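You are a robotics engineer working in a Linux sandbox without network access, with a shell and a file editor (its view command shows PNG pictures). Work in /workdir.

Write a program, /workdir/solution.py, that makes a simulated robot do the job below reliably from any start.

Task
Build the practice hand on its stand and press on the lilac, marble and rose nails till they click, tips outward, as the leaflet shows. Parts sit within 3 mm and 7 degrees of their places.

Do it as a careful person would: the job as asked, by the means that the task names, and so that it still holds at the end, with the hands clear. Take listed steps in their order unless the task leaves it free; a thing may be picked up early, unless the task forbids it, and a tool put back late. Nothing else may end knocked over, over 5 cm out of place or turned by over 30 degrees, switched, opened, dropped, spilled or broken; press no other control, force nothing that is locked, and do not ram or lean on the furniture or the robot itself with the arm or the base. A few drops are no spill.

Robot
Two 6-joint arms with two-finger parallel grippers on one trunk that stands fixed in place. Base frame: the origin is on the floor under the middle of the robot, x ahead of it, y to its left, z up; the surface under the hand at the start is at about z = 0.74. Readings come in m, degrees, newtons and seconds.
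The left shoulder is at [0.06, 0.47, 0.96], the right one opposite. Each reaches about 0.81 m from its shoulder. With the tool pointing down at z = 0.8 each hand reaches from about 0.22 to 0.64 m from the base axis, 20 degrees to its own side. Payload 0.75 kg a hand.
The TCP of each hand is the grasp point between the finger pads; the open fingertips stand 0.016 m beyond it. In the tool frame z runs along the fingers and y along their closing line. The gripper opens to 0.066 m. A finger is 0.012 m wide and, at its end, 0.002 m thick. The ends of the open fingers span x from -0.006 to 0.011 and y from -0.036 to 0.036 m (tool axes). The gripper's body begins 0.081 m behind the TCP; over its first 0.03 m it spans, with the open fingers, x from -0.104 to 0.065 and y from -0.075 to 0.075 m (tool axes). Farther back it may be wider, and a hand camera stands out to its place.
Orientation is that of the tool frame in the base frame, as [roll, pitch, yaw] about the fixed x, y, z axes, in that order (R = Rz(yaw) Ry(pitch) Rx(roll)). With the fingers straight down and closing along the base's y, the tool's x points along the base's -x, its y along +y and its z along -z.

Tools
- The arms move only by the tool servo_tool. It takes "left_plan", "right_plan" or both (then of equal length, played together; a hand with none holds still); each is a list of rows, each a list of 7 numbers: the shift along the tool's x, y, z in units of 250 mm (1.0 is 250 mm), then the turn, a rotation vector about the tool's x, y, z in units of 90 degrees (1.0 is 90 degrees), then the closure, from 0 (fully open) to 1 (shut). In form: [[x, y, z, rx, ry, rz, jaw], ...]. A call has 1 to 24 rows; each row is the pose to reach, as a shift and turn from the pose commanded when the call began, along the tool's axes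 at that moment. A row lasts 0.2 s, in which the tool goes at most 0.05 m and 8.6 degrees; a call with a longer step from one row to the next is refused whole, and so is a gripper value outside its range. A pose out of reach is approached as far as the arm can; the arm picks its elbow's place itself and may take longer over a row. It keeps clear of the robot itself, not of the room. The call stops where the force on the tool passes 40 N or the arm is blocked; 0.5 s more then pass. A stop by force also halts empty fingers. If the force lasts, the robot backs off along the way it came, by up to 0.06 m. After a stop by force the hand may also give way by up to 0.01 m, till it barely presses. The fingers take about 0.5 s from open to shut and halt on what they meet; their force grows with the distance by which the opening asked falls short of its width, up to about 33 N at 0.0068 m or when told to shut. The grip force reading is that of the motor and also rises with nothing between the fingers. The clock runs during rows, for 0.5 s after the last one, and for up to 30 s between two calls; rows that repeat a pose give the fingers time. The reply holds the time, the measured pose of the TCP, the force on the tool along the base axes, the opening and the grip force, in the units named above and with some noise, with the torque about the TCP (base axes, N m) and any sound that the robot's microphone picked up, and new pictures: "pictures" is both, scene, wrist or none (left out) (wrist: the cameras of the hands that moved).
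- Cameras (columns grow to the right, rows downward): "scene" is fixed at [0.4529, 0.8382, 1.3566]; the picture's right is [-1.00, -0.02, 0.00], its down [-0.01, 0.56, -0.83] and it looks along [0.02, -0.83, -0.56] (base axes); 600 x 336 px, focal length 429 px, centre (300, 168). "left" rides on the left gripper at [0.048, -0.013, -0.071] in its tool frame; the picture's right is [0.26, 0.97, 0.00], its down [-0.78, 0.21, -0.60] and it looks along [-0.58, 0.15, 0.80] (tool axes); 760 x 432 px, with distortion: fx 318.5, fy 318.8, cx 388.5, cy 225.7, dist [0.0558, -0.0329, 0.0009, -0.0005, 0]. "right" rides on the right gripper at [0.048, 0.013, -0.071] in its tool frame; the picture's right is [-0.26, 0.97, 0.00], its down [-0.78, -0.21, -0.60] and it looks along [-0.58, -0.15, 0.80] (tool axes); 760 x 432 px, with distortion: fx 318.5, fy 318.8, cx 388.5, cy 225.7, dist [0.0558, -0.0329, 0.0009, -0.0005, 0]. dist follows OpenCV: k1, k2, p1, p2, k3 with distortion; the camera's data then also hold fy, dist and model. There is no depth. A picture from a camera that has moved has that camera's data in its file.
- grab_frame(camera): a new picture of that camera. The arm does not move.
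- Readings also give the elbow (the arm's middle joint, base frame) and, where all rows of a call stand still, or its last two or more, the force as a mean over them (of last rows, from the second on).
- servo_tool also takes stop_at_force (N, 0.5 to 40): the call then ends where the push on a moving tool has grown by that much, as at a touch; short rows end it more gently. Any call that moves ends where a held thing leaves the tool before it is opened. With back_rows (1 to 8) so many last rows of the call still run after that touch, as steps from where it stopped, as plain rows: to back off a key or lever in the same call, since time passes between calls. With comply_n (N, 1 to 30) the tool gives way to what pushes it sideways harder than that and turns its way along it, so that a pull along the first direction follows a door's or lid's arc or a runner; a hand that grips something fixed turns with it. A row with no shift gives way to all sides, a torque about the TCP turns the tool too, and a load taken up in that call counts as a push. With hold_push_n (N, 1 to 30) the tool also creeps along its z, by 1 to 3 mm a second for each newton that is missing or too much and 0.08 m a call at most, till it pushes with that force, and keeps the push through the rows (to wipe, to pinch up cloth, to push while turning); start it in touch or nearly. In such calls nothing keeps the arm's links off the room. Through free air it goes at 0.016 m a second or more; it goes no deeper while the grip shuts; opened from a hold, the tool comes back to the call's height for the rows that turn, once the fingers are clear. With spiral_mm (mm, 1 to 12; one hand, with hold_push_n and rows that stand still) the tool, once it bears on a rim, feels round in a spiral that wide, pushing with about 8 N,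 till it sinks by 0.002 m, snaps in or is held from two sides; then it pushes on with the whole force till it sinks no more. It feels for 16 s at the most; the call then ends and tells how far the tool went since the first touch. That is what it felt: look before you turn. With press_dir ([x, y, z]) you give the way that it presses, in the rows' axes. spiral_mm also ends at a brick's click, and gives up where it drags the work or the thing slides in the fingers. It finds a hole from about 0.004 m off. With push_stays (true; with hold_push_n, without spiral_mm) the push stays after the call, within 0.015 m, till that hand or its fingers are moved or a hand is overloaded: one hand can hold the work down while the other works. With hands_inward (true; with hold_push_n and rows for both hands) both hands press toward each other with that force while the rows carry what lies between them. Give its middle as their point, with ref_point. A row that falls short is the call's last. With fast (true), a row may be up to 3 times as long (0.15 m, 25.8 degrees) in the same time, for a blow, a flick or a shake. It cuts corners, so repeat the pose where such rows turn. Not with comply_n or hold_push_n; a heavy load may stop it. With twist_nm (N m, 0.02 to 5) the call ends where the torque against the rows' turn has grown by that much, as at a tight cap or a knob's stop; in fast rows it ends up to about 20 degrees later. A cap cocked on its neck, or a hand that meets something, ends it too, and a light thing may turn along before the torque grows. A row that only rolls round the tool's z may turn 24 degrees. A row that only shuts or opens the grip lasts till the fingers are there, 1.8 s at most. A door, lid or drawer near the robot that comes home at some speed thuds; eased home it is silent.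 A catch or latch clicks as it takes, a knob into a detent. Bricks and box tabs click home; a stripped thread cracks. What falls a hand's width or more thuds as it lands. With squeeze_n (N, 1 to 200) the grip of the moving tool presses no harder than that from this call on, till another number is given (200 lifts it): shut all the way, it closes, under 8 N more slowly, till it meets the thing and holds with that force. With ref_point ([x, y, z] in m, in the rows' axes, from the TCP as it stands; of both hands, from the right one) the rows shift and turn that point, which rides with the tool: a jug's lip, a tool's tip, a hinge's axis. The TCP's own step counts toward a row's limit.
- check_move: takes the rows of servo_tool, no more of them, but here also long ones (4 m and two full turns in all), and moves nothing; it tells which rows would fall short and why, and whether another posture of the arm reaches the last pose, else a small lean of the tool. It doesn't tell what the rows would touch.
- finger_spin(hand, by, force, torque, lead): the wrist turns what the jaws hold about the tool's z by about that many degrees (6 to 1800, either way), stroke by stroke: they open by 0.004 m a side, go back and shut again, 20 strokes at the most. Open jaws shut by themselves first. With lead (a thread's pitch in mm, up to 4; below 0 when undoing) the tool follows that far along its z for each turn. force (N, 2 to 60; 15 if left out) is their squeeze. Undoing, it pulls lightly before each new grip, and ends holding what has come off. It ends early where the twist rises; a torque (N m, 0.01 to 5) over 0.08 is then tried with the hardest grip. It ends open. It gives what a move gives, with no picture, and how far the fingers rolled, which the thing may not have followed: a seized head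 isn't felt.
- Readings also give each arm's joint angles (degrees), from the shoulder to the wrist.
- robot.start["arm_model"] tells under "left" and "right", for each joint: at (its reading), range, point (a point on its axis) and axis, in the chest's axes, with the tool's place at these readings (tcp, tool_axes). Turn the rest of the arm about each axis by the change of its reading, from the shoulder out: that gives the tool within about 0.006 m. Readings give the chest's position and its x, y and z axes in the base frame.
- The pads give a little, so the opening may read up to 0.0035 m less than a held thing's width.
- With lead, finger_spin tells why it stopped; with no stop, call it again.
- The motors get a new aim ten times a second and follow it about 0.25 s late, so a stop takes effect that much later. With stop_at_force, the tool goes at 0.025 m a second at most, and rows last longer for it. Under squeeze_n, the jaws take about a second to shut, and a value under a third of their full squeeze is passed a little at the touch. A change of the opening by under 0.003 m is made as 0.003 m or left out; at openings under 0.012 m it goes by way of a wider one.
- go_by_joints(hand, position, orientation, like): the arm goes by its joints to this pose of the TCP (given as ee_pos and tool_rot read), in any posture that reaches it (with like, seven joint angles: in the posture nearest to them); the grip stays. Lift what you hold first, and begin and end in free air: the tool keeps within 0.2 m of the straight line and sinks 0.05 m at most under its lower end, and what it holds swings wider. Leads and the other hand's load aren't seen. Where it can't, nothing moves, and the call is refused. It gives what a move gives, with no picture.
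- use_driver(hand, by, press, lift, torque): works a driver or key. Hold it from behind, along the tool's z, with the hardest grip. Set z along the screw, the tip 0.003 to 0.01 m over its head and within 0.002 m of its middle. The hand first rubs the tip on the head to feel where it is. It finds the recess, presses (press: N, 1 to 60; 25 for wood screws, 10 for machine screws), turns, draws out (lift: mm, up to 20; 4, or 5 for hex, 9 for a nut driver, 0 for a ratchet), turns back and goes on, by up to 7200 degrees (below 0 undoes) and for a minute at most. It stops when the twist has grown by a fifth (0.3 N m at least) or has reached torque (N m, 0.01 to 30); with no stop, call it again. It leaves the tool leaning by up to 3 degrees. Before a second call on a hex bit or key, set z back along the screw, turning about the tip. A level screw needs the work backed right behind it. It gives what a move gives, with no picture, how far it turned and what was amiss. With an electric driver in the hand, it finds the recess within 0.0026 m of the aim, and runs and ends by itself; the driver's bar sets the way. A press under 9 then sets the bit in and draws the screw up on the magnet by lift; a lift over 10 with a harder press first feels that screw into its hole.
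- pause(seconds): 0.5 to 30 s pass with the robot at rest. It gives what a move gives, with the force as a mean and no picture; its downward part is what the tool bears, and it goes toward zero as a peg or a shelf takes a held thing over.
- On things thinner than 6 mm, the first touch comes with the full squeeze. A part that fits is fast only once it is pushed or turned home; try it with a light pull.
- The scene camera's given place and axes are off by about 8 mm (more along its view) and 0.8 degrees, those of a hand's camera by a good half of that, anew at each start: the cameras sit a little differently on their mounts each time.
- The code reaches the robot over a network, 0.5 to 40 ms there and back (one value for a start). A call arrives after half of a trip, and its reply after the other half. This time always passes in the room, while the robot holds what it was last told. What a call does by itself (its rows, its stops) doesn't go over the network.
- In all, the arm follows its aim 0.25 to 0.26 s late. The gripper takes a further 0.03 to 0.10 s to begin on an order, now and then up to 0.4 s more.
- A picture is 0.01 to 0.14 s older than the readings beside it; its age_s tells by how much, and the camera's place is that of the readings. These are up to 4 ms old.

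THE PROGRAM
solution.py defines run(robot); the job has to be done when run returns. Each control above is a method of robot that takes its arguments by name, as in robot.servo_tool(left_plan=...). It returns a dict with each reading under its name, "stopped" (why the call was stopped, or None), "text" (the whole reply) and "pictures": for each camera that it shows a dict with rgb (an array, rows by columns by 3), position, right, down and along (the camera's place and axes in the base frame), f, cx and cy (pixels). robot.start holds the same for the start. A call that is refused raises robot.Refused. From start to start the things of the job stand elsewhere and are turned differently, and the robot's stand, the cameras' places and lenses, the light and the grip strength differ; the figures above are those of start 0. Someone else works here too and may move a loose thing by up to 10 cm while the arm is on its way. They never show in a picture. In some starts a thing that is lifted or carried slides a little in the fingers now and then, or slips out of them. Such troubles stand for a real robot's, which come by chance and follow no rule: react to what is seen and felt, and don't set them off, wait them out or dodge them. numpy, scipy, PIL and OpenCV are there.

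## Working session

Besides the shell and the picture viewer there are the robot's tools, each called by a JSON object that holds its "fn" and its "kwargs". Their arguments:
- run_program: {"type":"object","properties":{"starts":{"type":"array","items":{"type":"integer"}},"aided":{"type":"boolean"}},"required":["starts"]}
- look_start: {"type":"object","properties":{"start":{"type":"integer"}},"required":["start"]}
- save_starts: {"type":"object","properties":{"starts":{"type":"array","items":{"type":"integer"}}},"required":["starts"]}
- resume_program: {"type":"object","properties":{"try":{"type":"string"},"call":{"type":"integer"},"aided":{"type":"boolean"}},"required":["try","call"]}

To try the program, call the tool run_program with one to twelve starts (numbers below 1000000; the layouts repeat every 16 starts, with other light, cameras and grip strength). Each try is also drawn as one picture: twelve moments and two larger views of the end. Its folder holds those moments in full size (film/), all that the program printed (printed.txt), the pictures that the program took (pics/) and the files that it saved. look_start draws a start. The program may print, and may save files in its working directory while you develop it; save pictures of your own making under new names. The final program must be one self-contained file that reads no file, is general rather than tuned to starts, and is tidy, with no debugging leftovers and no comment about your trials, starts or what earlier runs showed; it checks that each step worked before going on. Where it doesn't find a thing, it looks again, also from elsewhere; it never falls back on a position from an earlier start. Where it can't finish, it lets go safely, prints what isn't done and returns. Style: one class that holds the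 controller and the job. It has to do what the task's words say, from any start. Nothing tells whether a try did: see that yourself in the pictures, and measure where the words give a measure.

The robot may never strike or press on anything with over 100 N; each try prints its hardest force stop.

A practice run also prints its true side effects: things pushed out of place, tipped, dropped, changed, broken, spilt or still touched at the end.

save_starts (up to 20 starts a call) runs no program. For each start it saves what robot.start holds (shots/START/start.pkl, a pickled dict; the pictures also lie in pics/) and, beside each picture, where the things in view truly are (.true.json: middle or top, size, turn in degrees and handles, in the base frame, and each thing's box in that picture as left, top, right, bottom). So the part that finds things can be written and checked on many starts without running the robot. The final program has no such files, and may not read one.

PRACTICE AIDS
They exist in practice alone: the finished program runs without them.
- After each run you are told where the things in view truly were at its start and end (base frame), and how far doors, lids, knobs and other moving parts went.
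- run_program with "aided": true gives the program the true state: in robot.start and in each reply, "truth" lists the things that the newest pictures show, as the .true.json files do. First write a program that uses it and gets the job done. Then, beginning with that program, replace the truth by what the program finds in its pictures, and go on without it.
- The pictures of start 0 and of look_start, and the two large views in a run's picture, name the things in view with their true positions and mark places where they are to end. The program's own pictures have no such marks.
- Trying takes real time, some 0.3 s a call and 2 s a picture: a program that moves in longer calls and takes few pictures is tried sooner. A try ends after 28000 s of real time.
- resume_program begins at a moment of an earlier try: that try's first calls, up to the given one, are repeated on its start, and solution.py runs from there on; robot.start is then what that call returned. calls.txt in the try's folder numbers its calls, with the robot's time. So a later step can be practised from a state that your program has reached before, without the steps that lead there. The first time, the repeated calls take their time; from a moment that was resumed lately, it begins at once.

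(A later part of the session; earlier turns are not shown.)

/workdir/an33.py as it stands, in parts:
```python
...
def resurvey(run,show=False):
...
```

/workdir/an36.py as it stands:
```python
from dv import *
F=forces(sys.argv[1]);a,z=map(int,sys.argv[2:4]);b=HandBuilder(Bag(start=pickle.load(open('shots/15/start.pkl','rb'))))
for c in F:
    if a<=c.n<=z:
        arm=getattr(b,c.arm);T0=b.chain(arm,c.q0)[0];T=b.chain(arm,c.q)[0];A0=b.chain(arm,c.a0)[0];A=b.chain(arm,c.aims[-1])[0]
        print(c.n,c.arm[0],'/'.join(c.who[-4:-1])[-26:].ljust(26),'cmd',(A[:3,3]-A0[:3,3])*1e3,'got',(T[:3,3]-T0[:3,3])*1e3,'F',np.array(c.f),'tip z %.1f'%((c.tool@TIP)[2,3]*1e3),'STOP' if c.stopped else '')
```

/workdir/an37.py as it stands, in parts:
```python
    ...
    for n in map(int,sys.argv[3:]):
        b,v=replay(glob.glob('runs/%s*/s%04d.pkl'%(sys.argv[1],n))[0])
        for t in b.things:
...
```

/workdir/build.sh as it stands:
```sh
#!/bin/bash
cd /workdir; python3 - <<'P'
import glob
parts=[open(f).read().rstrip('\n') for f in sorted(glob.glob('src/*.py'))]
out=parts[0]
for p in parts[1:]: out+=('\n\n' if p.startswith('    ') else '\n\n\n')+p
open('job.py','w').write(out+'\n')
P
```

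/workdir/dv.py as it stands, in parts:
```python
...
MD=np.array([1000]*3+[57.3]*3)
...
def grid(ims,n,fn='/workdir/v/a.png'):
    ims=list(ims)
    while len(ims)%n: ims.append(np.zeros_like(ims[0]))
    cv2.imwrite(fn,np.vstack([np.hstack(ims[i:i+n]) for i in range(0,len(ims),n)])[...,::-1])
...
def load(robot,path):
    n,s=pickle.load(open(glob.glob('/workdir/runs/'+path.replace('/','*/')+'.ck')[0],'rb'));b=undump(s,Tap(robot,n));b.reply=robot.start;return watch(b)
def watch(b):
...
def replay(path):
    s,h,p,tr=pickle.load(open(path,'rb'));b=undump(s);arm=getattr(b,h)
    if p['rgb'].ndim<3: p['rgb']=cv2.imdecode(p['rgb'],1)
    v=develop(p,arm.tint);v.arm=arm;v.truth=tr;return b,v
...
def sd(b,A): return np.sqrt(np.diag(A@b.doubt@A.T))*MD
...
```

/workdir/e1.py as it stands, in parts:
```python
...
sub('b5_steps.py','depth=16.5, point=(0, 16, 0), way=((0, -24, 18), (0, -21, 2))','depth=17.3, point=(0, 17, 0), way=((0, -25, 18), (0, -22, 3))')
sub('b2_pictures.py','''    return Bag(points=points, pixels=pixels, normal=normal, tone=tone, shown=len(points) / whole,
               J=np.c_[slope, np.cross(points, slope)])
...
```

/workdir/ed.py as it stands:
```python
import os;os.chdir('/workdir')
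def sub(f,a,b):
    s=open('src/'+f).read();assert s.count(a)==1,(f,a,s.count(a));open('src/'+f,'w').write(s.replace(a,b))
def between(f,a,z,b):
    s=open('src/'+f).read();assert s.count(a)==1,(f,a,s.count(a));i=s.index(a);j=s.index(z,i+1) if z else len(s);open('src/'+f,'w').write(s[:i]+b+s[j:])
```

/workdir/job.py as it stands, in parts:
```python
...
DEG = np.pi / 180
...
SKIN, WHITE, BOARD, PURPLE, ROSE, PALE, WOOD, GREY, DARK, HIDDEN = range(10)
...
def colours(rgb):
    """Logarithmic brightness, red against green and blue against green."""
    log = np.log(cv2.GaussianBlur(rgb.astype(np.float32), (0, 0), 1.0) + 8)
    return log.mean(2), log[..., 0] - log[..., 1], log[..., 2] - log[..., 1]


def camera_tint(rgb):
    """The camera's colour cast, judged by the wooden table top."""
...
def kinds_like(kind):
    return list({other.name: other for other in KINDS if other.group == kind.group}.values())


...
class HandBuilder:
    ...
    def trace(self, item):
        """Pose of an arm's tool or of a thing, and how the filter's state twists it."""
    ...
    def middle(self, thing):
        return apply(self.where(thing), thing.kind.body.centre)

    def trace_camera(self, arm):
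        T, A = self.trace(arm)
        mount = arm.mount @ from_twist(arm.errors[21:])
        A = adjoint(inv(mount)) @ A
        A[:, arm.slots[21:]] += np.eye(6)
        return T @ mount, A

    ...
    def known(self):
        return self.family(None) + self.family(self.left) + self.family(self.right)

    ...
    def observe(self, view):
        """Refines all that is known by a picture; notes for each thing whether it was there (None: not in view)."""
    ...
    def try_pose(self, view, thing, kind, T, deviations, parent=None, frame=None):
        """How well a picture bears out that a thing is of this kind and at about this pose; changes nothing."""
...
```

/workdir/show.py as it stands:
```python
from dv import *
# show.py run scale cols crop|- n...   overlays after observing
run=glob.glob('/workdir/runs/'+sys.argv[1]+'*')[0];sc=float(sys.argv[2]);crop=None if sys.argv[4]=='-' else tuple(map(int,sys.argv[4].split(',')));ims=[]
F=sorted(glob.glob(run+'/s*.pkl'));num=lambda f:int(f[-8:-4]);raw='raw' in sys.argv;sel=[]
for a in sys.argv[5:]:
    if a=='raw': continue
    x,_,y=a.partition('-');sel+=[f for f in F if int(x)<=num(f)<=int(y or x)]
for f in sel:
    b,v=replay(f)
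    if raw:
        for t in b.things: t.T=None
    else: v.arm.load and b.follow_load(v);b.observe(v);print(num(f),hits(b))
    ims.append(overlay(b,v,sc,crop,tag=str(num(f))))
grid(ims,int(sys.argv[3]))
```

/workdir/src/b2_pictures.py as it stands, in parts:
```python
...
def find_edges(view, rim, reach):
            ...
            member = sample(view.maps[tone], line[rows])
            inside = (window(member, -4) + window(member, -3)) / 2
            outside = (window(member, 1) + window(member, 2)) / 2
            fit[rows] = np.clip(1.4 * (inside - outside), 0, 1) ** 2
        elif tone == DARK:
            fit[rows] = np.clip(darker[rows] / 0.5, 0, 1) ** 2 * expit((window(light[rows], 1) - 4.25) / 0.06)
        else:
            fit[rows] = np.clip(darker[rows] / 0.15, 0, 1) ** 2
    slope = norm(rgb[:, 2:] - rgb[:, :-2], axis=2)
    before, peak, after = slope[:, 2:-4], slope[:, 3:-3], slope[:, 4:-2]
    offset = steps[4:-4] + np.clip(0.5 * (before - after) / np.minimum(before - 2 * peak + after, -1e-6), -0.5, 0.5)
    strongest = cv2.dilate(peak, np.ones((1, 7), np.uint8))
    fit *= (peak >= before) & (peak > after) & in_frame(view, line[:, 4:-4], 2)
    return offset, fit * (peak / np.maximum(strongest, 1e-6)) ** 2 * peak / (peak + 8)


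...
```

View /workdir/start0/pics/000_scene.png

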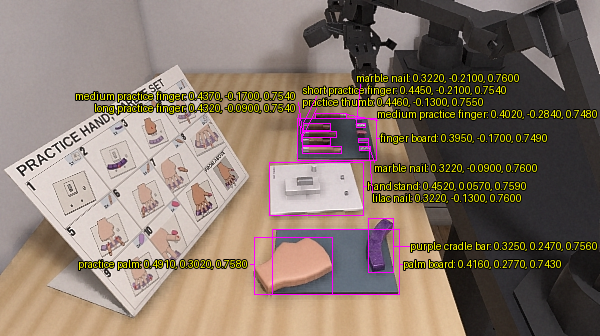

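```bash
cd /workdir && ls runs | tail -12 && cat runs/032*/log.txt | cut -c1-200 | head -150
```

```text
021_start15
022_start15
023_start15
024_start15
025_start15
026_start15
027_start15
028_start15
029_start15
030_start15
032_start15
033_start6
  29   72s edge 0.266 stand 1,1,-0|-0|t0/0  cradle -0,2,0|-1|t5/0  palm 2,1,-1|-0|t0/0  long f 0,1,0|-0|t0/0  medium 0,0,0|-0|t0/0  medium -0,0,-0|-0|t0/0  short  1,-1,-0|0|t0/0  thumb 0,0,0|-0|t0/0  
  29   72s shift [0. 0. 0.]
  29   72s == cradle bar failures 0
  29   74s grasp cradle bar left cost 0 lean 5 at [367.5 304.4 745.8] 
  31   79s   look l stan:0.87/1.0 crad:0.57/1.0 palm:0.80/0.8 
  33   82s   look l stan:0.87/0.1 crad:0.60/0.8 palm:0.79/0.4 
  44   93s   width 23.099999999999998 [ 1.2 -0.1  0.2 -0.  -0.2 -0. ]
  44   93s present
  46   97s   look l palm:0.80/0.3 crad:0.70/0.7 
  48  103s   look l stan:0.83/0.4 long:0.73/0.4 marb:0.86/0.5 lila:0.86/0.6 crad:0.82/0.7  | off [ 0.4 -1.9 28.7 -0.4 -0.3 -0.3]
  50  108s   look l stan:0.82/0.3 long:0.74/0.3 crad:0.81/0.7  | off [-0.1  0.5 13.   0.2 -0.6 -0.5]
  60  124s   aligned  | off [-0.2  0.4 10.3  0.1 -0.5  0.2]
  62  128s   aligned  | off [-0.3 -0.3  5.3 -0.1 -0.  -0.2]
  64  132s   look l stan:0.81/0.3 crad:0.80/0.7  | off [-0.1  0.2  0.3  0.3 -0.1 -0.1]
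  66  137s   press l 5 sunk -0.1 [-2.4  2.2  5.9]  | off [-0.1  0.3  0.1 -0.1  0.1 -0.1]
  67  140s   press l 10 sunk 0.3 [ 3.  -0.7 16.1]  | off [-0.1  0.1 -0.3 -0.   0.   0. ]
  69  143s   look l stan:0.81/0.3 crad:0.82/0.7  | off [-0.1  0.3 -0.1  0.1 -0.3  0.2]
  69  143s let_go
  73  147s   look l stan:0.86/0.6 crad:0.85/0.9 long:0.68/0.9 marb:0.82/1.0 lila:0.83/0.6  | off [ 0.2  0.3  0.3  0.7 -0.2  0.4]
  73  147s == DONE cradle bar [ 0.2  0.3  0.3  0.7 -0.2  0.4]
  73  147s == palm failures 0
  73  147s grasp palm left cost 3 lean 24 at [484.7 307.4 745.1] 
  75  152s   look l stan:0.83/0.5 palm:0.88/1.0 
  77  155s   look l palm:0.86/0.8 
  83  162s   width 55.0 [-0.1 -0.2  0.5 -0.4 -0.1 -0. ]
  83  162s present
  85  166s   look l palm:0.88/0.2 
  87  173s   look l stan:0.81/0.4 long:0.52/0.3 medi:0.60/0.2 thum:0.62/0.5 palm:0.71/0.2  | off [ 1.8 -0.6 37.1  0.2 -0.3 -0.1]
  89  177s   look l stan:0.78/0.4 long:0.60/0.2 thum:0.71/0.2 palm:0.66/0.2  | off [-1.5  0.8 16.8  0.2  0.1 -0.3]
  90  179s   aligned  | off [ 0.2  0.1 17.  -0.1 -0.6  0.7]
  91  181s   aligned  | off [ 0.4  0.1 12.8  0.3  0.1 -0.3]
  93  186s   look l stan:0.77/0.4 long:0.75/0.2 palm:0.71/0.2  | off [ 0.2 -0.5  9.8 -3.6  0.   0.1]
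  95  191s   look l stan:0.77/0.4 long:0.81/0.1 palm:0.64/0.2  | off [-0.  -0.6  0.2 -1.2 -0.  -0.2]
  95  191s let_go
  98  196s   look l stan:0.79/0.3 crad:0.69/0.1 palm:0.78/0.8 long:0.62/0.2 thum:0.68/0.4  | off [-0.2 -0.5 -0.7 -0.9 -0.2 -0.5]
  98  196s == DONE palm [-0.2 -0.5 -0.7 -0.9 -0.2 -0.5]
  98  196s == middle finger failures 0
  98  200s grasp long finger right cost 9 lean 8 at [517.1 -91.1 754.1] relay
 103  212s   look r palm:0.82/0.1 long:0.87/1.0 medi:0.83/0.7 medi:0.82/0.6 shor:0.71/0.5 thum:0.82/1.1 
 105  216s   look r long:0.85/0.7 medi:0.75/0.7 medi:0.41/0.2 thum:0.76/0.9 
 116  226s   width 15.4 [ 0.  -0.  -0.1 -0.2  0.  -0. ]
 116  226s put_down [344.6 -13.5 744.8]
 121  237s let_go
 126  244s   look r stan:0.76/0.4 crad:0.84/0.9 palm:0.71/0.8 long:0.83/1.1 medi:0.59/0.2 medi:0.81/0.3 marb:0.84/0.6 marb:0.87/0.7 lila:0.85/1.0 rose:0.85/1.0 
 126  249s grasp long finger left cost 0 lean 8 at [371.3 -28.8 747.8] 
 131  262s   look l stan:0.83/0.6 crad:0.84/0.7 palm:0.81/0.1 long:0.82/1.0 medi:0.70/1.1 medi:0.72/0.3 shor:0.69/1.1 thum:0.65/1.1 marb:0.83/1.0 
 133  266s   look l stan:0.86/0.3 crad:0.86/0.4 palm:0.82/0.1 long:0.81/0.9 medi:0.67/0.9 shor:0.76/1.1 thum:0.68/1.1 marb:0.81/0.4 
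 145  277s   width 15.4 [-0.  -0.5 -0.4 -0.  -0.  -0. ]
 145  277s present
 147  281s   look l crad:0.84/0.4 palm:0.85/0.1 long:0.69/0.8 
 149  287s   look l stan:0.82/0.3 crad:0.76/0.5 palm:0.81/0.2 long:0.79/0.7  | off [ -1.2 -24.2  17.    0.2  -0.    0. ]
 151  291s   look l stan:0.84/0.2 crad:0.71/0.5 palm:0.80/0.2 long:0.78/0.8  | off [  1.6 -19.6   3.2   0.   -0.2   0.2]
 152  293s   aligned  | off [ -0.1 -18.8   0.2   0.2   0.5  -0. ]
 156  301s   aligned  | off [  0.5 -12.4   0.1  -0.4  -0.2  -0.1]
 158  306s   look l stan:0.86/0.2 crad:0.73/0.6 palm:0.81/0.2 long:0.79/0.6  | off [ -0.  -10.5   0.8  -0.3  -0.    0.1]
 160  312s   look l stan:0.81/0.3 crad:0.64/0.7 palm:0.82/0.2 long:0.77/0.6  | off [ 0.2  0.1  0.  -0.8 -0.1  0.1]
 160  312s let_go
 164  317s   look l stan:0.83/0.5 crad:0.72/0.9 palm:0.69/0.9 long:0.77/0.6  | off [ 0.  -0.9  0.7  0.3 -0.4  0.1]
 164  317s == DONE middle finger [ 0.  -0.9  0.7  0.3 -0.4  0.1]
 164  317s == index finger failures 0
 164  321s grasp medium finger right cost 4 lean 32 at [ 516.8 -171.7  754.2] 
 167  331s   look r medi:0.00/1.1 medi:0.77/0.7 shor:0.71/1.1 thum:0.85/1.1 
 167  331s   !! in grasp the medium finger is not where it was
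 167  331s recover
 168  333s review
 171  340s   look l stan:0.87/0.7 crad:0.68/0.9 palm:0.72/0.8 long:0.74/0.8 shor:0.59/1.0 thum:0.72/0.5 
 171  340s == index finger failures 1
 171  342s grasp medium finger right cost 4 lean 32 at [ 516.2 -252.   754.2] 
 174  352s   look r medi:0.81/0.9 medi:0.85/1.1 shor:0.54/1.1 thum:0.73/0.6 
 176  357s   look r medi:0.85/0.3 medi:0.83/0.8 shor:0.59/1.1 thum:0.59/0.2 
 183  363s   width 15.4 [ 0.  -0.3 -0.1  0.  -0.  -0. ]
 183  363s present
 185  367s   look r medi:0.82/0.4 thum:0.64/0.2 medi:0.78/0.8 
 188  376s   look r stan:0.85/0.3 crad:0.76/0.6 palm:0.66/0.2 long:0.83/0.6 shor:0.81/0.4 thum:0.73/0.9 medi:0.75/0.7  | off [ -2.2 -25.   22.8   0.1   0.7   0. ]
 190  380s   look r stan:0.85/0.2 crad:0.75/0.3 palm:0.68/0.3 long:0.81/0.5 thum:0.61/0.5 medi:0.73/0.7  | off [  0.4 -19.1   0.6   0.2   0.3  -0.1]
 191  382s   aligned  | off [  0.1 -19.1  -0.3   0.2   0.2   0.4]
 195  392s   aligned  | off [  0.2 -14.7   0.7  -0.6  -0.    0.1]
 197  398s   look r stan:0.88/0.2 crad:0.73/0.5 palm:0.65/0.2 long:0.74/0.5 thum:0.57/0.5 medi:0.73/0.6  | off [-0.4 -6.7 -1.  -0.3  0.1  0.5]
 199  405s   look r stan:0.88/0.2 crad:0.72/0.5 palm:0.63/0.2 long:0.73/0.4 thum:0.59/0.4 medi:0.73/0.6  | off [ 0.2 -0.4 -1.4 -0.6  0.3 -0.3]
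 199  405s let_go
 203  410s   look r stan:0.87/0.3 crad:0.70/0.5 palm:0.72/0.6 long:0.78/0.3 medi:0.76/0.4 shor:0.82/0.5 thum:0.66/0.6  | off [ 0.4 -0.9 -0.8 -0.4  0.6 -0.5]
 203  410s == DONE index finger [ 0.4 -0.9 -0.8 -0.4  0.6 -0.5]
 203  410s == ring finger failures 0
 203  413s grasp medium finger right cost 9 lean 0 at [ 508.5 -201.5  754.1] relay
 205  419s   look r medi:0.86/1.0 shor:0.64/1.1 thum:0.77/0.3 
 207  422s   look r medi:0.83/0.9 shor:0.66/1.1 thum:0.72/0.5 
 215  430s   width 15.4 [-0.  -0.2 -0.2 -0.   0.   0. ]
 215  430s put_down [310.  -10.  744.1]
 222  445s let_go
 227  453s   look r stan:0.77/0.4 crad:0.77/0.8 palm:0.68/0.6 long:0.83/0.6 medi:0.80/0.7 medi:0.72/1.1 marb:0.84/0.9 lila:0.87/0.8 rose:0.86/1.0 
 227  456s grasp medium finger left cost 0 lean 3 at [308.9 -39.2 750.7] 
 232  467s   look l stan:0.88/0.2 crad:0.64/0.2 long:0.70/0.5 medi:0.69/0.7 medi:0.52/1.0 marb:0.85/1.0 marb:0.87/1.0 lila:0.84/1.0 lila:0.85/1.0 rose:0.86/1.0 
 232  468s   !! in grasp the medium finger is not where it was
 232  468s recover
 233  469s review
 235  474s   look l stan:0.87/0.7 crad:0.60/0.8 palm:0.75/0.7 long:0.77/0.8 medi:0.76/0.8 medi:0.81/1.0 shor:0.64/1.0 thum:0.74/0.6 
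 235  474s == ring finger failures 1
 235  477s grasp medium finger left cost 0 lean 0 at [311.  -40.1 748.4] 
 237  483s   look l stan:0.89/0.2 crad:0.61/0.2 long:0.77/0.5 medi:0.72/0.7 medi:0.57/1.0 marb:0.84/1.0 marb:0.86/1.0 lila:0.84/1.0 lila:0.85/1.0 rose:0.82/1.0 
 237  484s   !! in grasp the medium finger is not where it was
 237  484s recover
 238  485s review
 240  489s   look l stan:0.87/0.7 crad:0.59/0.7 palm:0.74/0.7 long:0.69/0.8 medi:0.78/0.8 medi:0.74/1.1 shor:0.63/1.0 thum:0.70/0.5 
 240  489s == ring finger failures 2
 240  498s grasp medium finger right cost 17 lean 15 at [311.1 -42.1 745. ] relay
 244  510s   look r stan:0.88/0.1 crad:0.57/0.0 medi:0.72/0.0 medi:0.70/1.0 marb:0.86/1.0 marb:0.86/1.0 lila:0.80/1.0 lila:0.85/1.0 rose:0.85/1.0 
 244  511s   !! in grasp the medium finger is not where it was
 244  511s recover
 245  512s review
 249  521s   look l stan:0.87/0.7 crad:0.63/0.7 palm:0.76/0.7 long:0.76/0.8 medi:0.75/0.8 medi:0.82/1.1 shor:0.63/1.0 thum:0.71/0.5 
 249  521s == ring finger failures 3
 249  524s grasp medium finger left cost 1 lean 10 at [310.6 -40.9 746.4] 
 251  529s   look l stan:0.88/0.2 crad:0.63/0.1 long:0.73/0.4 medi:0.73/0.7 medi:0.53/1.0 marb:0.84/1.0 marb:0.86/1.0 lila:0.77/1.0 lila:0.87/1.0 rose:0.87/1.0 
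 253  533s   look l stan:0.87/0.1 crad:0.54/0.0 medi:0.67/0.1 medi:0.55/1.0 marb:0.77/1.0 marb:0.81/1.0 lila:0.72/1.0 lila:0.82/1.0 rose:0.79/1.0 
 265  543s   width 15.4 [-0.   0.5 -0.5  0.3 -0.  -0. ]
 265  543s present
 267  547s   look l stan:0.87/0.1 crad:0.52/0.0 medi:0.70/0.1 marb:0.82/0.8 lila:0.73/1.0 medi:0.70/0.8 
 269  554s   look l stan:0.86/0.2 crad:0.67/0.4 palm:0.81/0.3 long:0.66/0.5 medi:0.73/0.6 medi:0.77/0.7  | off [  0.2 -25.3  14.6  -0.1   0.   -0.1]
 271  558s   look l stan:0.84/0.2 crad:0.65/0.4 palm:0.76/0.3 long:0.63/0.5 medi:0.60/0.5 medi:0.76/0.7  | off [  0.4 -21.1   3.   -0.   -0.1  -0.1]
 281  575s   aligned  | off [ -0.3 -18.8  -0.2  -0.6  -1.2  -0.6]
 285  586s   aligned  | off [ -0.3 -14.9  -0.6  -0.6   0.1  -0.2]
 287  592s   look l stan:0.82/0.3 crad:0.64/0.4 palm:0.79/0.2 long:0.61/0.6 medi:0.61/0.6 medi:0.67/0.6  | off [ 0.3 -7.9  0.   0.8 -0.1  0.2]
 289  599s   look l stan:0.83/0.3 crad:0.67/0.4 palm:0.80/0.2 long:0.73/0.5 medi:0.63/0.7 medi:0.75/0.5  | off [ 0.6 -0.2  0.4 -0.4 -0.3  0.1]
 289  599s let_go
 293  604s   look l stan:0.86/0.5 crad:0.73/0.7 palm:0.75/0.7 long:0.74/0.6 medi:0.77/0.8 medi:0.79/0.7  | off [ 0.4 -0.3 -0.3 -1.3 -1.   0.2]
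 293  604s == DONE ring finger [ 0.4 -0.3 -0.3 -1.3 -1.   0.2]
 293  604s == little finger failures 0
 293  605s grasp short finger right cost 10 lean 17 at [ 606.6 -215.1  747.8] relay
 296  613s   look r shor:0.72/1.0 thum:0.79/0.4 
 298  616s   look r shor:0.64/1.1 thum:0.52/0.0 
 306  623s   width 13.6 [-0.1  0.  -0.3  0.4  0.1  0. ]
 306  623s put_down [316.   12.  745.4]
 311  637s let_go
 316  644s   look r stan:0.75/0.7 crad:0.70/0.6 palm:0.67/0.6 long:0.73/0.7 medi:0.81/0.7 medi:0.77/0.7 shor:0.82/1.1 marb:0.87/0.7 lila:0.86/1.0 rose:0.86/1.0 
 316  647s grasp short finger left cost 0 lean 1 at [346.3  12.  749.8] 
 321  657s   look l stan:0.77/0.2 crad:0.50/0.4 palm:0.63/0.4 long:0.77/0.6 medi:0.63/0.3 medi:0.76/0.7 shor:0.76/1.1 lila:0.84/0.3 
 323  661s   look l crad:0.58/0.4 palm:0.20/0.1 long:0.75/0.4 medi:0.72/0.6 shor:0.71/1.1 
 337  674s   width 13.6 [-0.   0.   0.3  0.   0.  -0. ]
 337  674s present
 339  678s   look l crad:0.71/0.2 medi:0.69/0.3 shor:0.65/0.7 
 341  684s   look l stan:0.82/0.2 crad:0.54/0.3 palm:0.81/0.3 long:0.70/0.6 medi:0.80/0.5 medi:0.57/0.5 shor:0.66/0.7  | off [ -2.5 -24.   19.   -1.5   0.2   0.4]
 343  690s   look l stan:0.65/0.2 crad:0.63/0.3 palm:0.80/0.4 long:0.66/0.6 medi:0.76/0.4 medi:0.63/0.4 shor:0.62/0.7  | off [  2.7 -21.7   4.7  -1.3  -0.   -0.1]
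 353  722s   aligned  | off [ -1.7 -18.1   1.   -0.7  -0.8   0. ]
 354  725s    >> stopped in row 5 (left hand): the force on the tool passed its limit at 40 N (the readings are from after the stop); the commanded pose is now the measured one
 354  725s   !! in slide_in the left hand was stopped
 354  725s recover
 355  728s review
 357  733s   look l stan:0.86/0.6 crad:0.70/0.6 palm:0.85/0.3 long:0.74/0.7 medi:0.75/0.5 medi:0.79/0.6 marb:0.86/0.8 shor:0.57/0.4 
 357  733s == little finger failures 1
 357  733s present
```

```bash
cd /workdir && ./build.sh && time python3 an33.py 033 032 && python3 show.py 032 1.5 2 180,20,620,330 232 237 244 251
```

```text
033 6 edge 0.272 [array([ 451., -220.]), array([449., 220.])] [array([201., 207.]), array([158. , 219.3])]
stand 5,2,0|1|t0/0  cradle 2,-1,0|2|t5/6  palm 1,2,-2|1|t0/0  long f 10,1,-1|1|t1/0  medium 12,0,0|1|t0/0  medium 7,-1,0|0|t0/0  short  13,0,1|1|t0/0  thumb 12,0,-1|1|t1/0  marble 5,-1,1|-0|t0/0  marble 4,-0,0|-0|t0/0  lilac  6,-1,1|-0|t0/0  lilac  4,-1,0|0|t0/0  rose n 5,-1,1|0|t0/0
032 15 edge 0.266 [array([ 446., -168.]), array([446., 306.])] [array([198., 210.]), array([156., 216.])]
stand -0,2,-0|-0|t0/0  cradle -2,2,1|-0|t3/0  palm -0,2,-2|0|t1/0  long f -0,1,0|0|t0/0  medium 0,1,0|0|t0/0  medium 0,1,0|-0|t0/0  short  1,1,0|0|t0/0  thumb -0,1,0|-0|t0/0  marble -1,1,1|-1|t0/0  marble -1,1,1|-0|t0/0  lilac  -1,1,1|-1|t0/0  lilac  -1,1,1|-1|t0/0  rose n -1,1,1|-1|t0/0
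232 stan:0.88/0.2 crad:0.63/0.2 long:0.73/0.5 medi:0.71/0.7 medi:0.47/1.0 marb:0.86/1.0 marb:0.87/1.0 lila:0.86/1.0 lila:0.87/1.0 rose:0.87/1.0
237 stan:0.88/0.2 crad:0.61/0.2 long:0.80/0.5 medi:0.74/0.7 medi:0.50/1.0 marb:0.87/1.0 marb:0.87/1.0 lila:0.84/1.0 lila:0.87/1.0 rose:0.87/1.0
244 stan:0.88/0.1 crad:0.58/0.0 medi:0.71/0.0 medi:0.69/1.0 marb:0.88/1.0 marb:0.88/1.0 lila:0.85/1.0 lila:0.87/1.0 rose:0.88/1.0
251 stan:0.88/0.2 crad:0.62/0.1 long:0.77/0.4 medi:0.76/0.7 medi:0.54/1.0 marb:0.87/1.0 marb:0.87/1.0 lila:0.83/1.0 lila:0.87/1.0 rose:0.88/1.0
real	0m27.314s
user	0m26.904s
sys	0m0.460s
```

View /workdir/v/a.png

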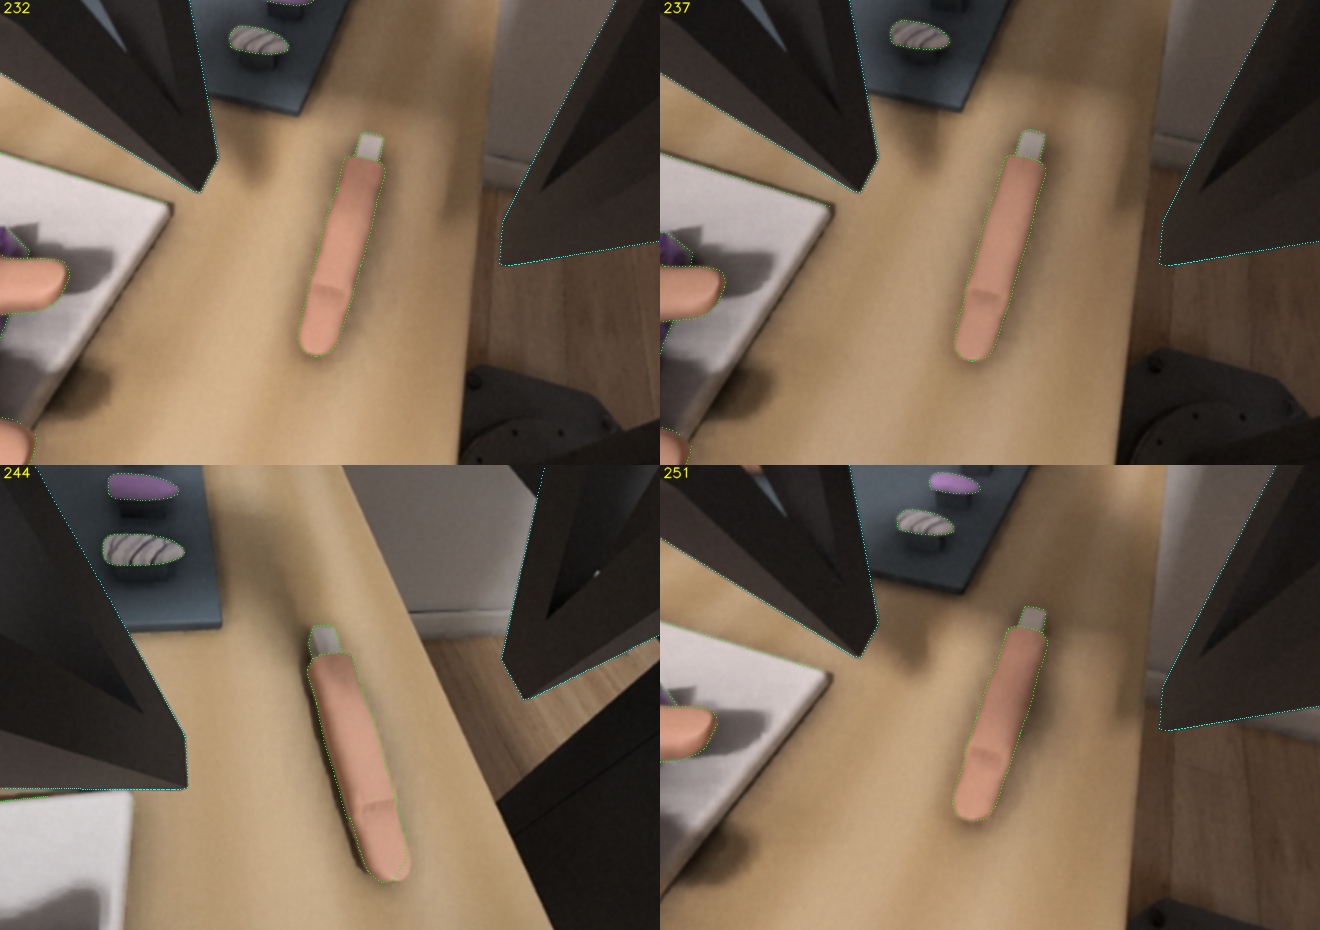

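```bash
cd /workdir && cat > an41.py <<'E'
from dv import *
# scores of kinds and variants for loose fingers in close pictures
run=glob.glob('/workdir/runs/'+sys.argv[1]+'*')[0]
for n in sys.argv[2:]:
    b,v=replay(run+'/s%04d.pkl'%int(n));b.observe(v)
    cam=b.trace_camera(v.arm)[0]
    for t in b.known():
        if t.kind.group=='finger' and t.parent is None and t.seen and t.shown>.8 and norm(b.middle(t)-cam[:3,3])<.2:
            T=t.T.copy();o=[]
            for kind in kinds_like(t.kind):
                tr=[b.try_pose(v,t,kind,T@var,kind.doubt/2) for var in (np.eye(4),*kind.variants)]
                o.append(kind.name[:4]+' '+' '.join('%.2f'%x.score for x in tr))
            print(n,t.kind.name[:4],'d%.0f'%(1e3*norm(b.middle(t)-cam[:3,3])),'roll %4.0f'%(np.arctan2(-T[2,0],T[2,2])/DEG),' | '.join(o))
E
python3 an41.py 032 103 131 174 205 232 237 244 251 296 321
python3 - <<'E'
import sys;sys.path.insert(0,'/workdir')
from ed import *
sub('b2_pictures.py',"""    slope = norm(rgb[:, 2:] - rgb[:, :-2], axis=2)
""","""    change = rgb[:, 2:] - rgb[:, :-2]
    slope = np.hypot(norm(change, axis=2), change @ (1.5, -3, 1.5) * (rim.tone == SKIN)[:, None])
""")
E
./build.sh; echo; python3 an41.py 032 103 131 174 205 232 237 244 251 296 321
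```

```text
103 long d171 roll   -0 long 0.88 0.75 0.72 0.85 | medi 0.77 0.70 0.69 0.76 | shor 0.61 0.66 0.65 0.64 | thum 0.38 0.57 0.57 0.40
103 thum d186 roll   -0 long 0.31 0.30 0.29 0.29 | medi 0.39 0.37 0.35 0.34 | shor 0.51 0.51 0.48 0.50 | thum 0.84 0.72 0.66 0.76
131 long d177 roll    3 long 0.82 0.68 0.72 0.80 | medi 0.75 0.69 0.68 0.73 | shor 0.57 0.63 0.61 0.59 | thum 0.45 0.55 0.56 0.41
174 medi d173 roll    0 long 0.84 0.74 0.69 0.71 | medi 0.85 0.74 0.70 0.81 | shor 0.66 0.63 0.64 0.63 | thum 0.47 0.57 0.60 0.45
205 medi d167 roll   -0 long 0.69 0.65 0.63 0.68 | medi 0.87 0.72 0.74 0.87 | shor 0.65 0.67 0.67 0.67 | thum 0.45 0.60 0.60 0.44
232 medi d179 roll   -2 long 0.38 0.51 0.50 0.39 | medi 0.51 0.53 0.53 0.52 | shor 0.62 0.52 0.51 0.59 | thum 0.38 0.39 0.42 0.38
237 medi d177 roll    2 long 0.45 0.54 0.47 0.44 | medi 0.52 0.51 0.49 0.51 | shor 0.61 0.54 0.49 0.59 | thum 0.39 0.36 0.44 0.40
244 medi d170 roll -179 long 0.62 0.58 0.59 0.64 | medi 0.72 0.62 0.68 0.78 | shor 0.54 0.59 0.58 0.53 | thum 0.37 0.51 0.51 0.43
251 medi d176 roll    2 long 0.42 0.43 0.40 0.43 | medi 0.54 0.48 0.47 0.53 | shor 0.49 0.45 0.38 0.47 | thum 0.40 0.42 0.36 0.38
296 shor d162 roll   -0 long 0.39 0.46 0.45 0.38 | medi 0.51 0.58 0.55 0.49 | shor 0.82 0.69 0.67 0.78 | thum 0.47 0.49 0.46 0.46
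321 shor d173 roll   -1 long 0.39 0.48 0.50 0.40 | medi 0.52 0.59 0.56 0.49 | shor 0.83 0.70 0.66 0.81 | thum 0.46 0.43 0.48 0.46

103 long d171 roll   -0 long 0.88 0.75 0.72 0.85 | medi 0.77 0.70 0.69 0.77 | shor 0.62 0.66 0.65 0.64 | thum 0.38 0.57 0.58 0.39
103 thum d186 roll   -0 long 0.31 0.29 0.29 0.28 | medi 0.38 0.37 0.35 0.34 | shor 0.50 0.51 0.47 0.50 | thum 0.84 0.72 0.68 0.76
131 long d177 roll    3 long 0.84 0.69 0.72 0.81 | medi 0.75 0.69 0.67 0.74 | shor 0.58 0.64 0.66 0.59 | thum 0.44 0.58 0.58 0.41
174 medi d172 roll    0 long 0.84 0.75 0.70 0.78 | medi 0.86 0.74 0.71 0.78 | shor 0.67 0.63 0.65 0.64 | thum 0.47 0.58 0.60 0.44
205 medi d167 roll   -0 long 0.68 0.65 0.63 0.68 | medi 0.87 0.75 0.72 0.86 | shor 0.67 0.67 0.67 0.67 | thum 0.45 0.60 0.59 0.45
232 medi d179 roll   -2 long 0.47 0.55 0.57 0.45 | medi 0.63 0.58 0.61 0.63 | shor 0.66 0.60 0.56 0.66 | thum 0.38 0.45 0.42 0.38
237 medi d177 roll    1 long 0.44 0.53 0.54 0.44 | medi 0.56 0.53 0.57 0.55 | shor 0.65 0.58 0.53 0.66 | thum 0.35 0.41 0.39 0.36
244 medi d169 roll -180 long 0.63 0.58 0.60 0.66 | medi 0.72 0.62 0.69 0.81 | shor 0.55 0.60 0.58 0.54 | thum 0.37 0.52 0.50 0.43
251 medi d176 roll    2 long 0.45 0.46 0.46 0.42 | medi 0.60 0.55 0.56 0.59 | shor 0.56 0.53 0.49 0.55 | thum 0.39 0.47 0.36 0.41
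296 shor d162 roll   -0 long 0.40 0.47 0.45 0.38 | medi 0.51 0.59 0.55 0.50 | shor 0.83 0.70 0.66 0.79 | thum 0.48 0.50 0.48 0.46
321 shor d173 roll   -1 long 0.40 0.48 0.50 0.38 | medi 0.52 0.59 0.58 0.50 | shor 0.84 0.69 0.71 0.81 | thum 0.47 0.44 0.47 0.45
```

```bash
cd /workdir && cat > an42.py <<'E'
from dv import *
run=glob.glob('/workdir/runs/'+sys.argv[1]+'*')[0];ims=[]
for n in sys.argv[2:]:
    b,v=replay(run+'/s%04d.pkl'%int(n))
    light,u,w=colours(v.rgb);t=v.arm.tint;u=u-t[0];w=w-t[1];print(t,camera_tint(v.rgb))
    f=lambda m:np.repeat(np.clip(m*255,0,255).astype(np.uint8)[...,None],3,2)
    for im in (v.rgb.astype(np.uint8),f(v.maps[SKIN]),f((u+1.05*w+.1)/.3)): ims.append(im[::-1,::-1][60:400,200:600])
grid(ims,3)
E
python3 an42.py 032 232 244
```

```text
[-0.0137595534324646, 0.007840976119041443] [0.002605259418487549, -0.01167549192905426]
[-0.03376525640487671, -0.007981911301612854] [-0.03347653150558472, 0.0018623918294906616]
```

View /workdir/v/a.png

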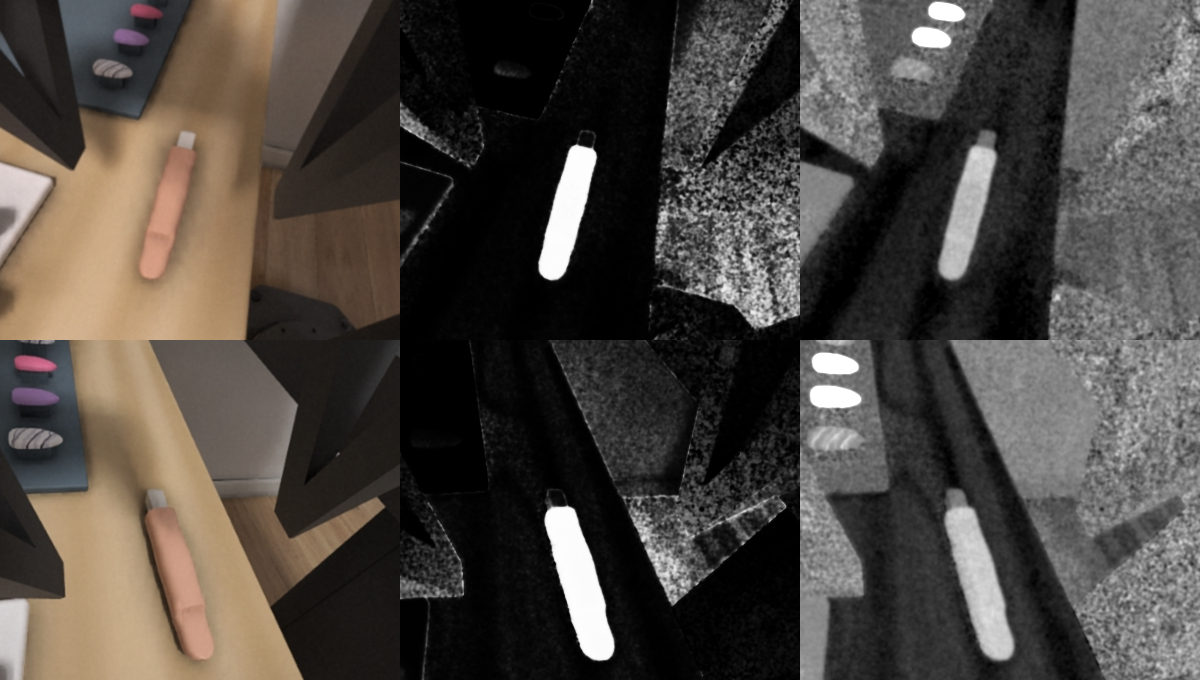

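```bash
cd /workdir && for w in "(3, -6, 3)" "(5, -10, 5)"; do sed -i -E "s/change @ \([-0-9., ]+\)/change @ $w/" src/b2_pictures.py; ./build.sh; echo $w; python3 an41.py 032 103 131 174 205 232 237 244 251 296 321; done; python3 show.py 032 4 4 340,150,430,360 232 237 251 raw >/dev/null; cp v/a.png v/b.png;  python3 show.py 032 4 3 340,110,440,310 232 237 251
```

```text
(3, -6, 3)
103 long d171 roll   -0 long 0.88 0.75 0.73 0.85 | medi 0.78 0.70 0.68 0.76 | shor 0.62 0.65 0.65 0.64 | thum 0.38 0.57 0.58 0.40
103 thum d186 roll   -0 long 0.31 0.30 0.28 0.28 | medi 0.39 0.37 0.37 0.36 | shor 0.50 0.51 0.48 0.51 | thum 0.84 0.72 0.65 0.75
131 long d177 roll    3 long 0.85 0.72 0.72 0.81 | medi 0.77 0.69 0.66 0.73 | shor 0.59 0.63 0.66 0.60 | thum 0.44 0.57 0.58 0.41
174 medi d172 roll    0 long 0.84 0.73 0.61 0.72 | medi 0.85 0.74 0.70 0.78 | shor 0.64 0.64 0.65 0.65 | thum 0.47 0.55 0.60 0.43
205 medi d167 roll   -0 long 0.68 0.66 0.63 0.68 | medi 0.87 0.75 0.73 0.87 | shor 0.67 0.66 0.67 0.67 | thum 0.43 0.61 0.61 0.45
232 medi d179 roll   -2 long 0.60 0.60 0.64 0.59 | medi 0.80 0.69 0.71 0.78 | shor 0.74 0.65 0.65 0.72 | thum 0.43 0.55 0.55 0.41
237 medi d177 roll    2 long 0.59 0.60 0.62 0.56 | medi 0.76 0.64 0.68 0.76 | shor 0.73 0.65 0.65 0.70 | thum 0.40 0.54 0.53 0.40
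244 medi d169 roll -180 long 0.62 0.56 0.61 0.66 | medi 0.73 0.63 0.72 0.82 | shor 0.55 0.60 0.59 0.53 | thum 0.40 0.54 0.52 0.43
251 medi d176 roll    2 long 0.58 0.56 0.59 0.58 | medi 0.77 0.64 0.69 0.72 | shor 0.66 0.63 0.60 0.64 | thum 0.43 0.53 0.51 0.43
296 shor d162 roll   -0 long 0.41 0.46 0.46 0.39 | medi 0.53 0.58 0.59 0.52 | shor 0.85 0.70 0.69 0.81 | thum 0.48 0.46 0.48 0.44
321 shor d173 roll   -1 long 0.41 0.48 0.50 0.39 | medi 0.52 0.60 0.57 0.50 | shor 0.84 0.70 0.68 0.82 | thum 0.47 0.43 0.48 0.45
(5, -10, 5)
103 long d171 roll   -0 long 0.88 0.74 0.73 0.85 | medi 0.77 0.69 0.69 0.76 | shor 0.61 0.64 0.65 0.63 | thum 0.38 0.58 0.59 0.39
103 thum d186 roll   -0 long 0.29 0.31 0.29 0.29 | medi 0.39 0.38 0.35 0.36 | shor 0.51 0.50 0.49 0.52 | thum 0.85 0.70 0.66 0.77
131 long d177 roll    2 long 0.84 0.71 0.72 0.81 | medi 0.77 0.69 0.67 0.72 | shor 0.58 0.64 0.67 0.61 | thum 0.43 0.59 0.59 0.42
174 medi d172 roll    0 long 0.84 0.74 0.64 0.72 | medi 0.85 0.75 0.72 0.77 | shor 0.66 0.62 0.65 0.65 | thum 0.47 0.56 0.60 0.45
205 medi d167 roll   -0 long 0.68 0.66 0.64 0.68 | medi 0.87 0.75 0.73 0.87 | shor 0.67 0.67 0.68 0.67 | thum 0.44 0.59 0.59 0.44
232 medi d178 roll   -2 long 0.67 0.65 0.63 0.65 | medi 0.85 0.74 0.74 0.84 | shor 0.72 0.67 0.68 0.72 | thum 0.43 0.60 0.59 0.44
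237 medi d176 roll    1 long 0.67 0.65 0.66 0.64 | medi 0.85 0.71 0.74 0.83 | shor 0.70 0.66 0.66 0.70 | thum 0.46 0.58 0.56 0.43
244 medi d169 roll -180 long 0.63 0.56 0.61 0.66 | medi 0.73 0.65 0.70 0.83 | shor 0.54 0.62 0.59 0.54 | thum 0.40 0.53 0.50 0.43
251 medi d175 roll    2 long 0.66 0.61 0.63 0.65 | medi 0.83 0.70 0.71 0.78 | shor 0.64 0.64 0.64 0.62 | thum 0.42 0.56 0.55 0.42
296 shor d162 roll   -0 long 0.41 0.47 0.45 0.39 | medi 0.53 0.59 0.59 0.53 | shor 0.85 0.69 0.68 0.82 | thum 0.46 0.51 0.47 0.44
321 shor d172 roll   -1 long 0.41 0.49 0.51 0.40 | medi 0.53 0.61 0.57 0.51 | shor 0.85 0.70 0.70 0.81 | thum 0.48 0.43 0.48 0.44
232 stan:0.87/0.2 crad:0.67/0.2 long:0.77/0.5 medi:0.72/0.7 medi:0.84/1.0 marb:0.86/1.0 marb:0.87/1.0 lila:0.86/1.0 lila:0.87/1.0 rose:0.87/1.0
237 stan:0.88/0.2 crad:0.60/0.2 long:0.82/0.5 medi:0.75/0.7 medi:0.84/1.0 marb:0.87/1.0 marb:0.87/1.0 lila:0.84/1.0 lila:0.87/1.0 rose:0.87/1.0
251 stan:0.87/0.2 crad:0.64/0.1 long:0.78/0.4 medi:0.76/0.7 medi:0.83/1.0 marb:0.87/1.0 marb:0.87/1.0 lila:0.83/1.0 lila:0.87/1.0 rose:0.88/1.0
```

View /workdir/v/a.png

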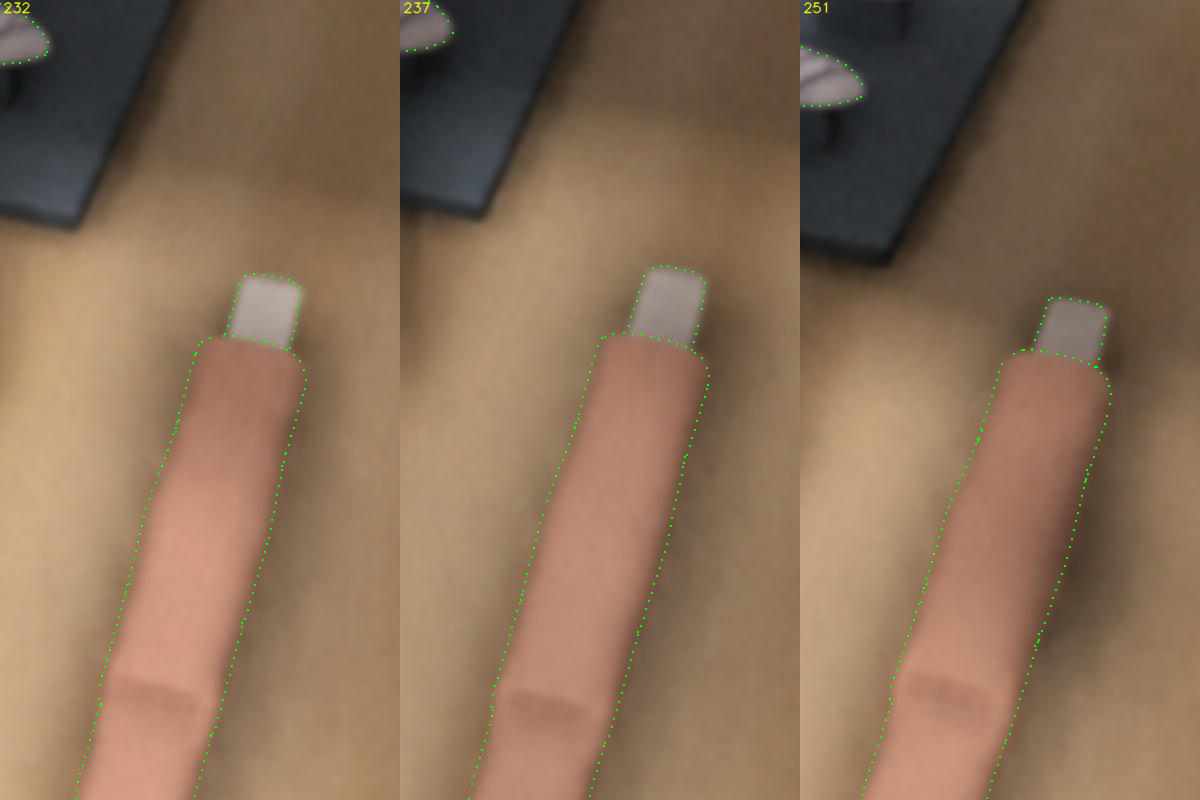

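```bash
cd /workdir && sed -i -E "s/change @ \([-0-9., ]+\)/change @ (4, -8, 4)/" src/b2_pictures.py && ./build.sh && cat > an43.py <<'E'
from an33 import *
for r in sys.argv[1:]:
    b=resurvey(r)
    for t in b.known():
        T,A=b.trace(t);print(t.kind.name[:6],sd(b,np.kron(np.eye(2),T[:3,:3])@A)[:3],end=' ')
    for a in b.arms: print('\n',a.name,a.errors[:6]/DEG,np.sqrt(np.diag(b.doubt))[a.slots][:6]/DEG,'tool',a.errors[6:12]*MD,'sag',a.errors[12:15]*100,'cam',a.errors[21:]*MD,end='')
    print()
E
python3 an43.py 033 032; python3 an36.py 032 343 354
```

```text
033 6 edge 0.278 [array([ 455., -222.]), array([454., 217.])] [array([204., 210.]), array([157.4, 218.1])]
stand 9,-0,-0|1|t0/0  cradle 6,-3,0|3|t7/6  palm 5,-0,-2|1|t0/0  long f 12,-2,0|1|t0/0  medium 14,-2,0|1|t0/0  medium 8,-3,0|0|t0/0  short  14,-2,0|1|t0/0  thumb 13,-2,0|1|t0/0  marble 7,-3,1|-1|t0/0  marble 5,-2,1|-1|t0/0  lilac  7,-3,1|-1|t0/0  lilac  5,-3,1|-0|t0/0  rose n 7,-3,1|-0|t0/0
stand [0.8 0.9 0.2] cradle [1.  0.9 1. ] palm [0.9 0.9 0.7] long f [0.8 0.9 0.2] medium [0.9 0.9 0.2] medium [1.  0.9 0.2] short  [0.9 0.9 0.2] thumb [0.8 0.9 0.2] marble [0.9 0.8 0.2] marble [0.8 0.8 0.2] lilac  [1.  0.8 0.2] lilac  [0.8 0.8 0.2] rose n [0.9 0.8 0.2] 
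 left [-0.6  1.5 -1.  -0.1  0.5  0.3] [0.1 0.6 0.5 0.2 0.3 0.5] tool [-0.4 -1.6  0.2 -0.3  0.1 -0. ] sag [2.5 2.3 0.5] cam [ 0.5 -1.4 -6.4 -0.4  0.5  0.2]
 right [-1.1  0.  -1.1  1.3 -0.4  2.7] [0.1 0.5 0.6 0.2 0.3 0.5] tool [ 0.5  0.9  3.2  0.1 -0.1  0.1] sag [-0.5  0.3  0.2] cam [ 4.5 -0.1  3.5  0.1 -0.3  0.2]
032 15 edge 0.263 [array([ 443., -169.]), array([445., 305.])] [array([198., 207.]), array([159., 219.])]
stand -2,1,-0|-0|t0/0  cradle -4,2,1|-0|t4/0  palm -2,1,-2|0|t1/0  long f -1,0,0|0|t0/0  medium -1,-0,0|0|t0/0  medium -1,0,0|-0|t0/0  short  -1,-0,0|0|t0/0  thumb -2,0,0|-0|t0/0  marble -3,0,1|-1|t0/0  marble -2,0,1|-0|t0/0  lilac  -3,-0,1|-1|t0/0  lilac  -3,0,1|-1|t0/0  rose n -3,0,1|-1|t0/0
stand [0.8 0.7 0.2] cradle [0.9 0.8 1. ] palm [0.8 0.8 0.7] long f [0.9 0.8 0.2] medium [1.1 0.9 0.2] medium [1.  0.8 0.2] short  [1.1 1.  0.2] thumb [1.  0.8 0.2] marble [1.1 0.8 0.2] marble [0.9 0.8 0.2] lilac  [1.1 0.8 0.2] lilac  [0.9 0.7 0.2] rose n [1.  0.7 0.2] 
 left [ 0.4 -2.3  1.3 -0.6 -1.4 -2.8] [0.1 0.5 0.5 0.2 0.3 0.5] tool [-0.8 -0.6  1.7  0.1  0.1  0.1] sag [-4.  -0.8  1.2] cam [ 1.1 -2.3 -7.8  0.3 -0.1  0.1]
 right [-0.3 -0.4 -0.2  0.6  1.2  0.9] [0.1 0.6 0.5 0.2 0.3 0.5] tool [ 0.4 -0.   1.1 -0.1  0.   0. ] sag [-0.9  0.9  0.4] cam [ 2.1  4.1  3.5 -0.5 -0.3  0.2]
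343 l present/watch/look         cmd [0. 0. 0.] got [-0.  -0.1  0.1] F [-2.4  2.4  0.8] tip z 773.1 
344 l slide_in/align/settle      cmd [ 4.   0.7 -4.8] got [ 0.1 -0.8 -0.5] F [-8.2  5.3 18.1] tip z 772.5 
345 l slide_in/align/settle      cmd [ 4.1  1.9 -4.4] got [ 0.3 -0.4 -0.5] F [-13.6   8.4  21. ] tip z 772.1 
346 l slide_in/align/settle      cmd [ 3.7  2.4 -4. ] got [ 1.9 -0.4 -2.5] F [-15.8   7.4  20.7] tip z 769.6 
347 l slide_in/align/settle      cmd [ 1.8  2.8 -1.7] got [ 0.2  0.  -0.3] F [-16.7   4.3  21.7] tip z 769.3 
348 l slide_in/align/settle      cmd [ 0.9  3.6 -0.3] got [ 0.2  0.3 -0. ] F [-16.7   1.9  18.3] tip z 769.2 
349 l slide_in/align/settle      cmd [ 0.4  3.  -0.2] got [0.2 0.2 0.2] F [-18.6   2.6  12.4] tip z 769.5 
350 l slide_in/align/settle      cmd [ 1.2  2.1 -1.7] got [ 0.8  0.8 -0.6] F [-16.4   0.5  16.1] tip z 768.9 
351 l slide_in/align/settle      cmd [-0.6  1.8 -0.2] got [0.8 2.1 0.4] F [-16.4   1.6  11.3] tip z 769.3 
352 l slide_in/align/settle      cmd [-0.3 -0.3 -0.1] got [ 0.3  0.5 -0.2] F [-17.8   3.5  12.7] tip z 769.1 
353 l slide_in/align/settle      cmd [-0.8 -0.9 -0. ] got [0.1 0.3 0. ] F [-17.5   4.1  14.6] tip z 769.1 
354 l install/slide_in/move      cmd [ 3.9 -3.7 -1.1] got [ 1.9 -1.  -2.3] F [-1.1  0.7  7.2] tip z 766.8 STOP
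```

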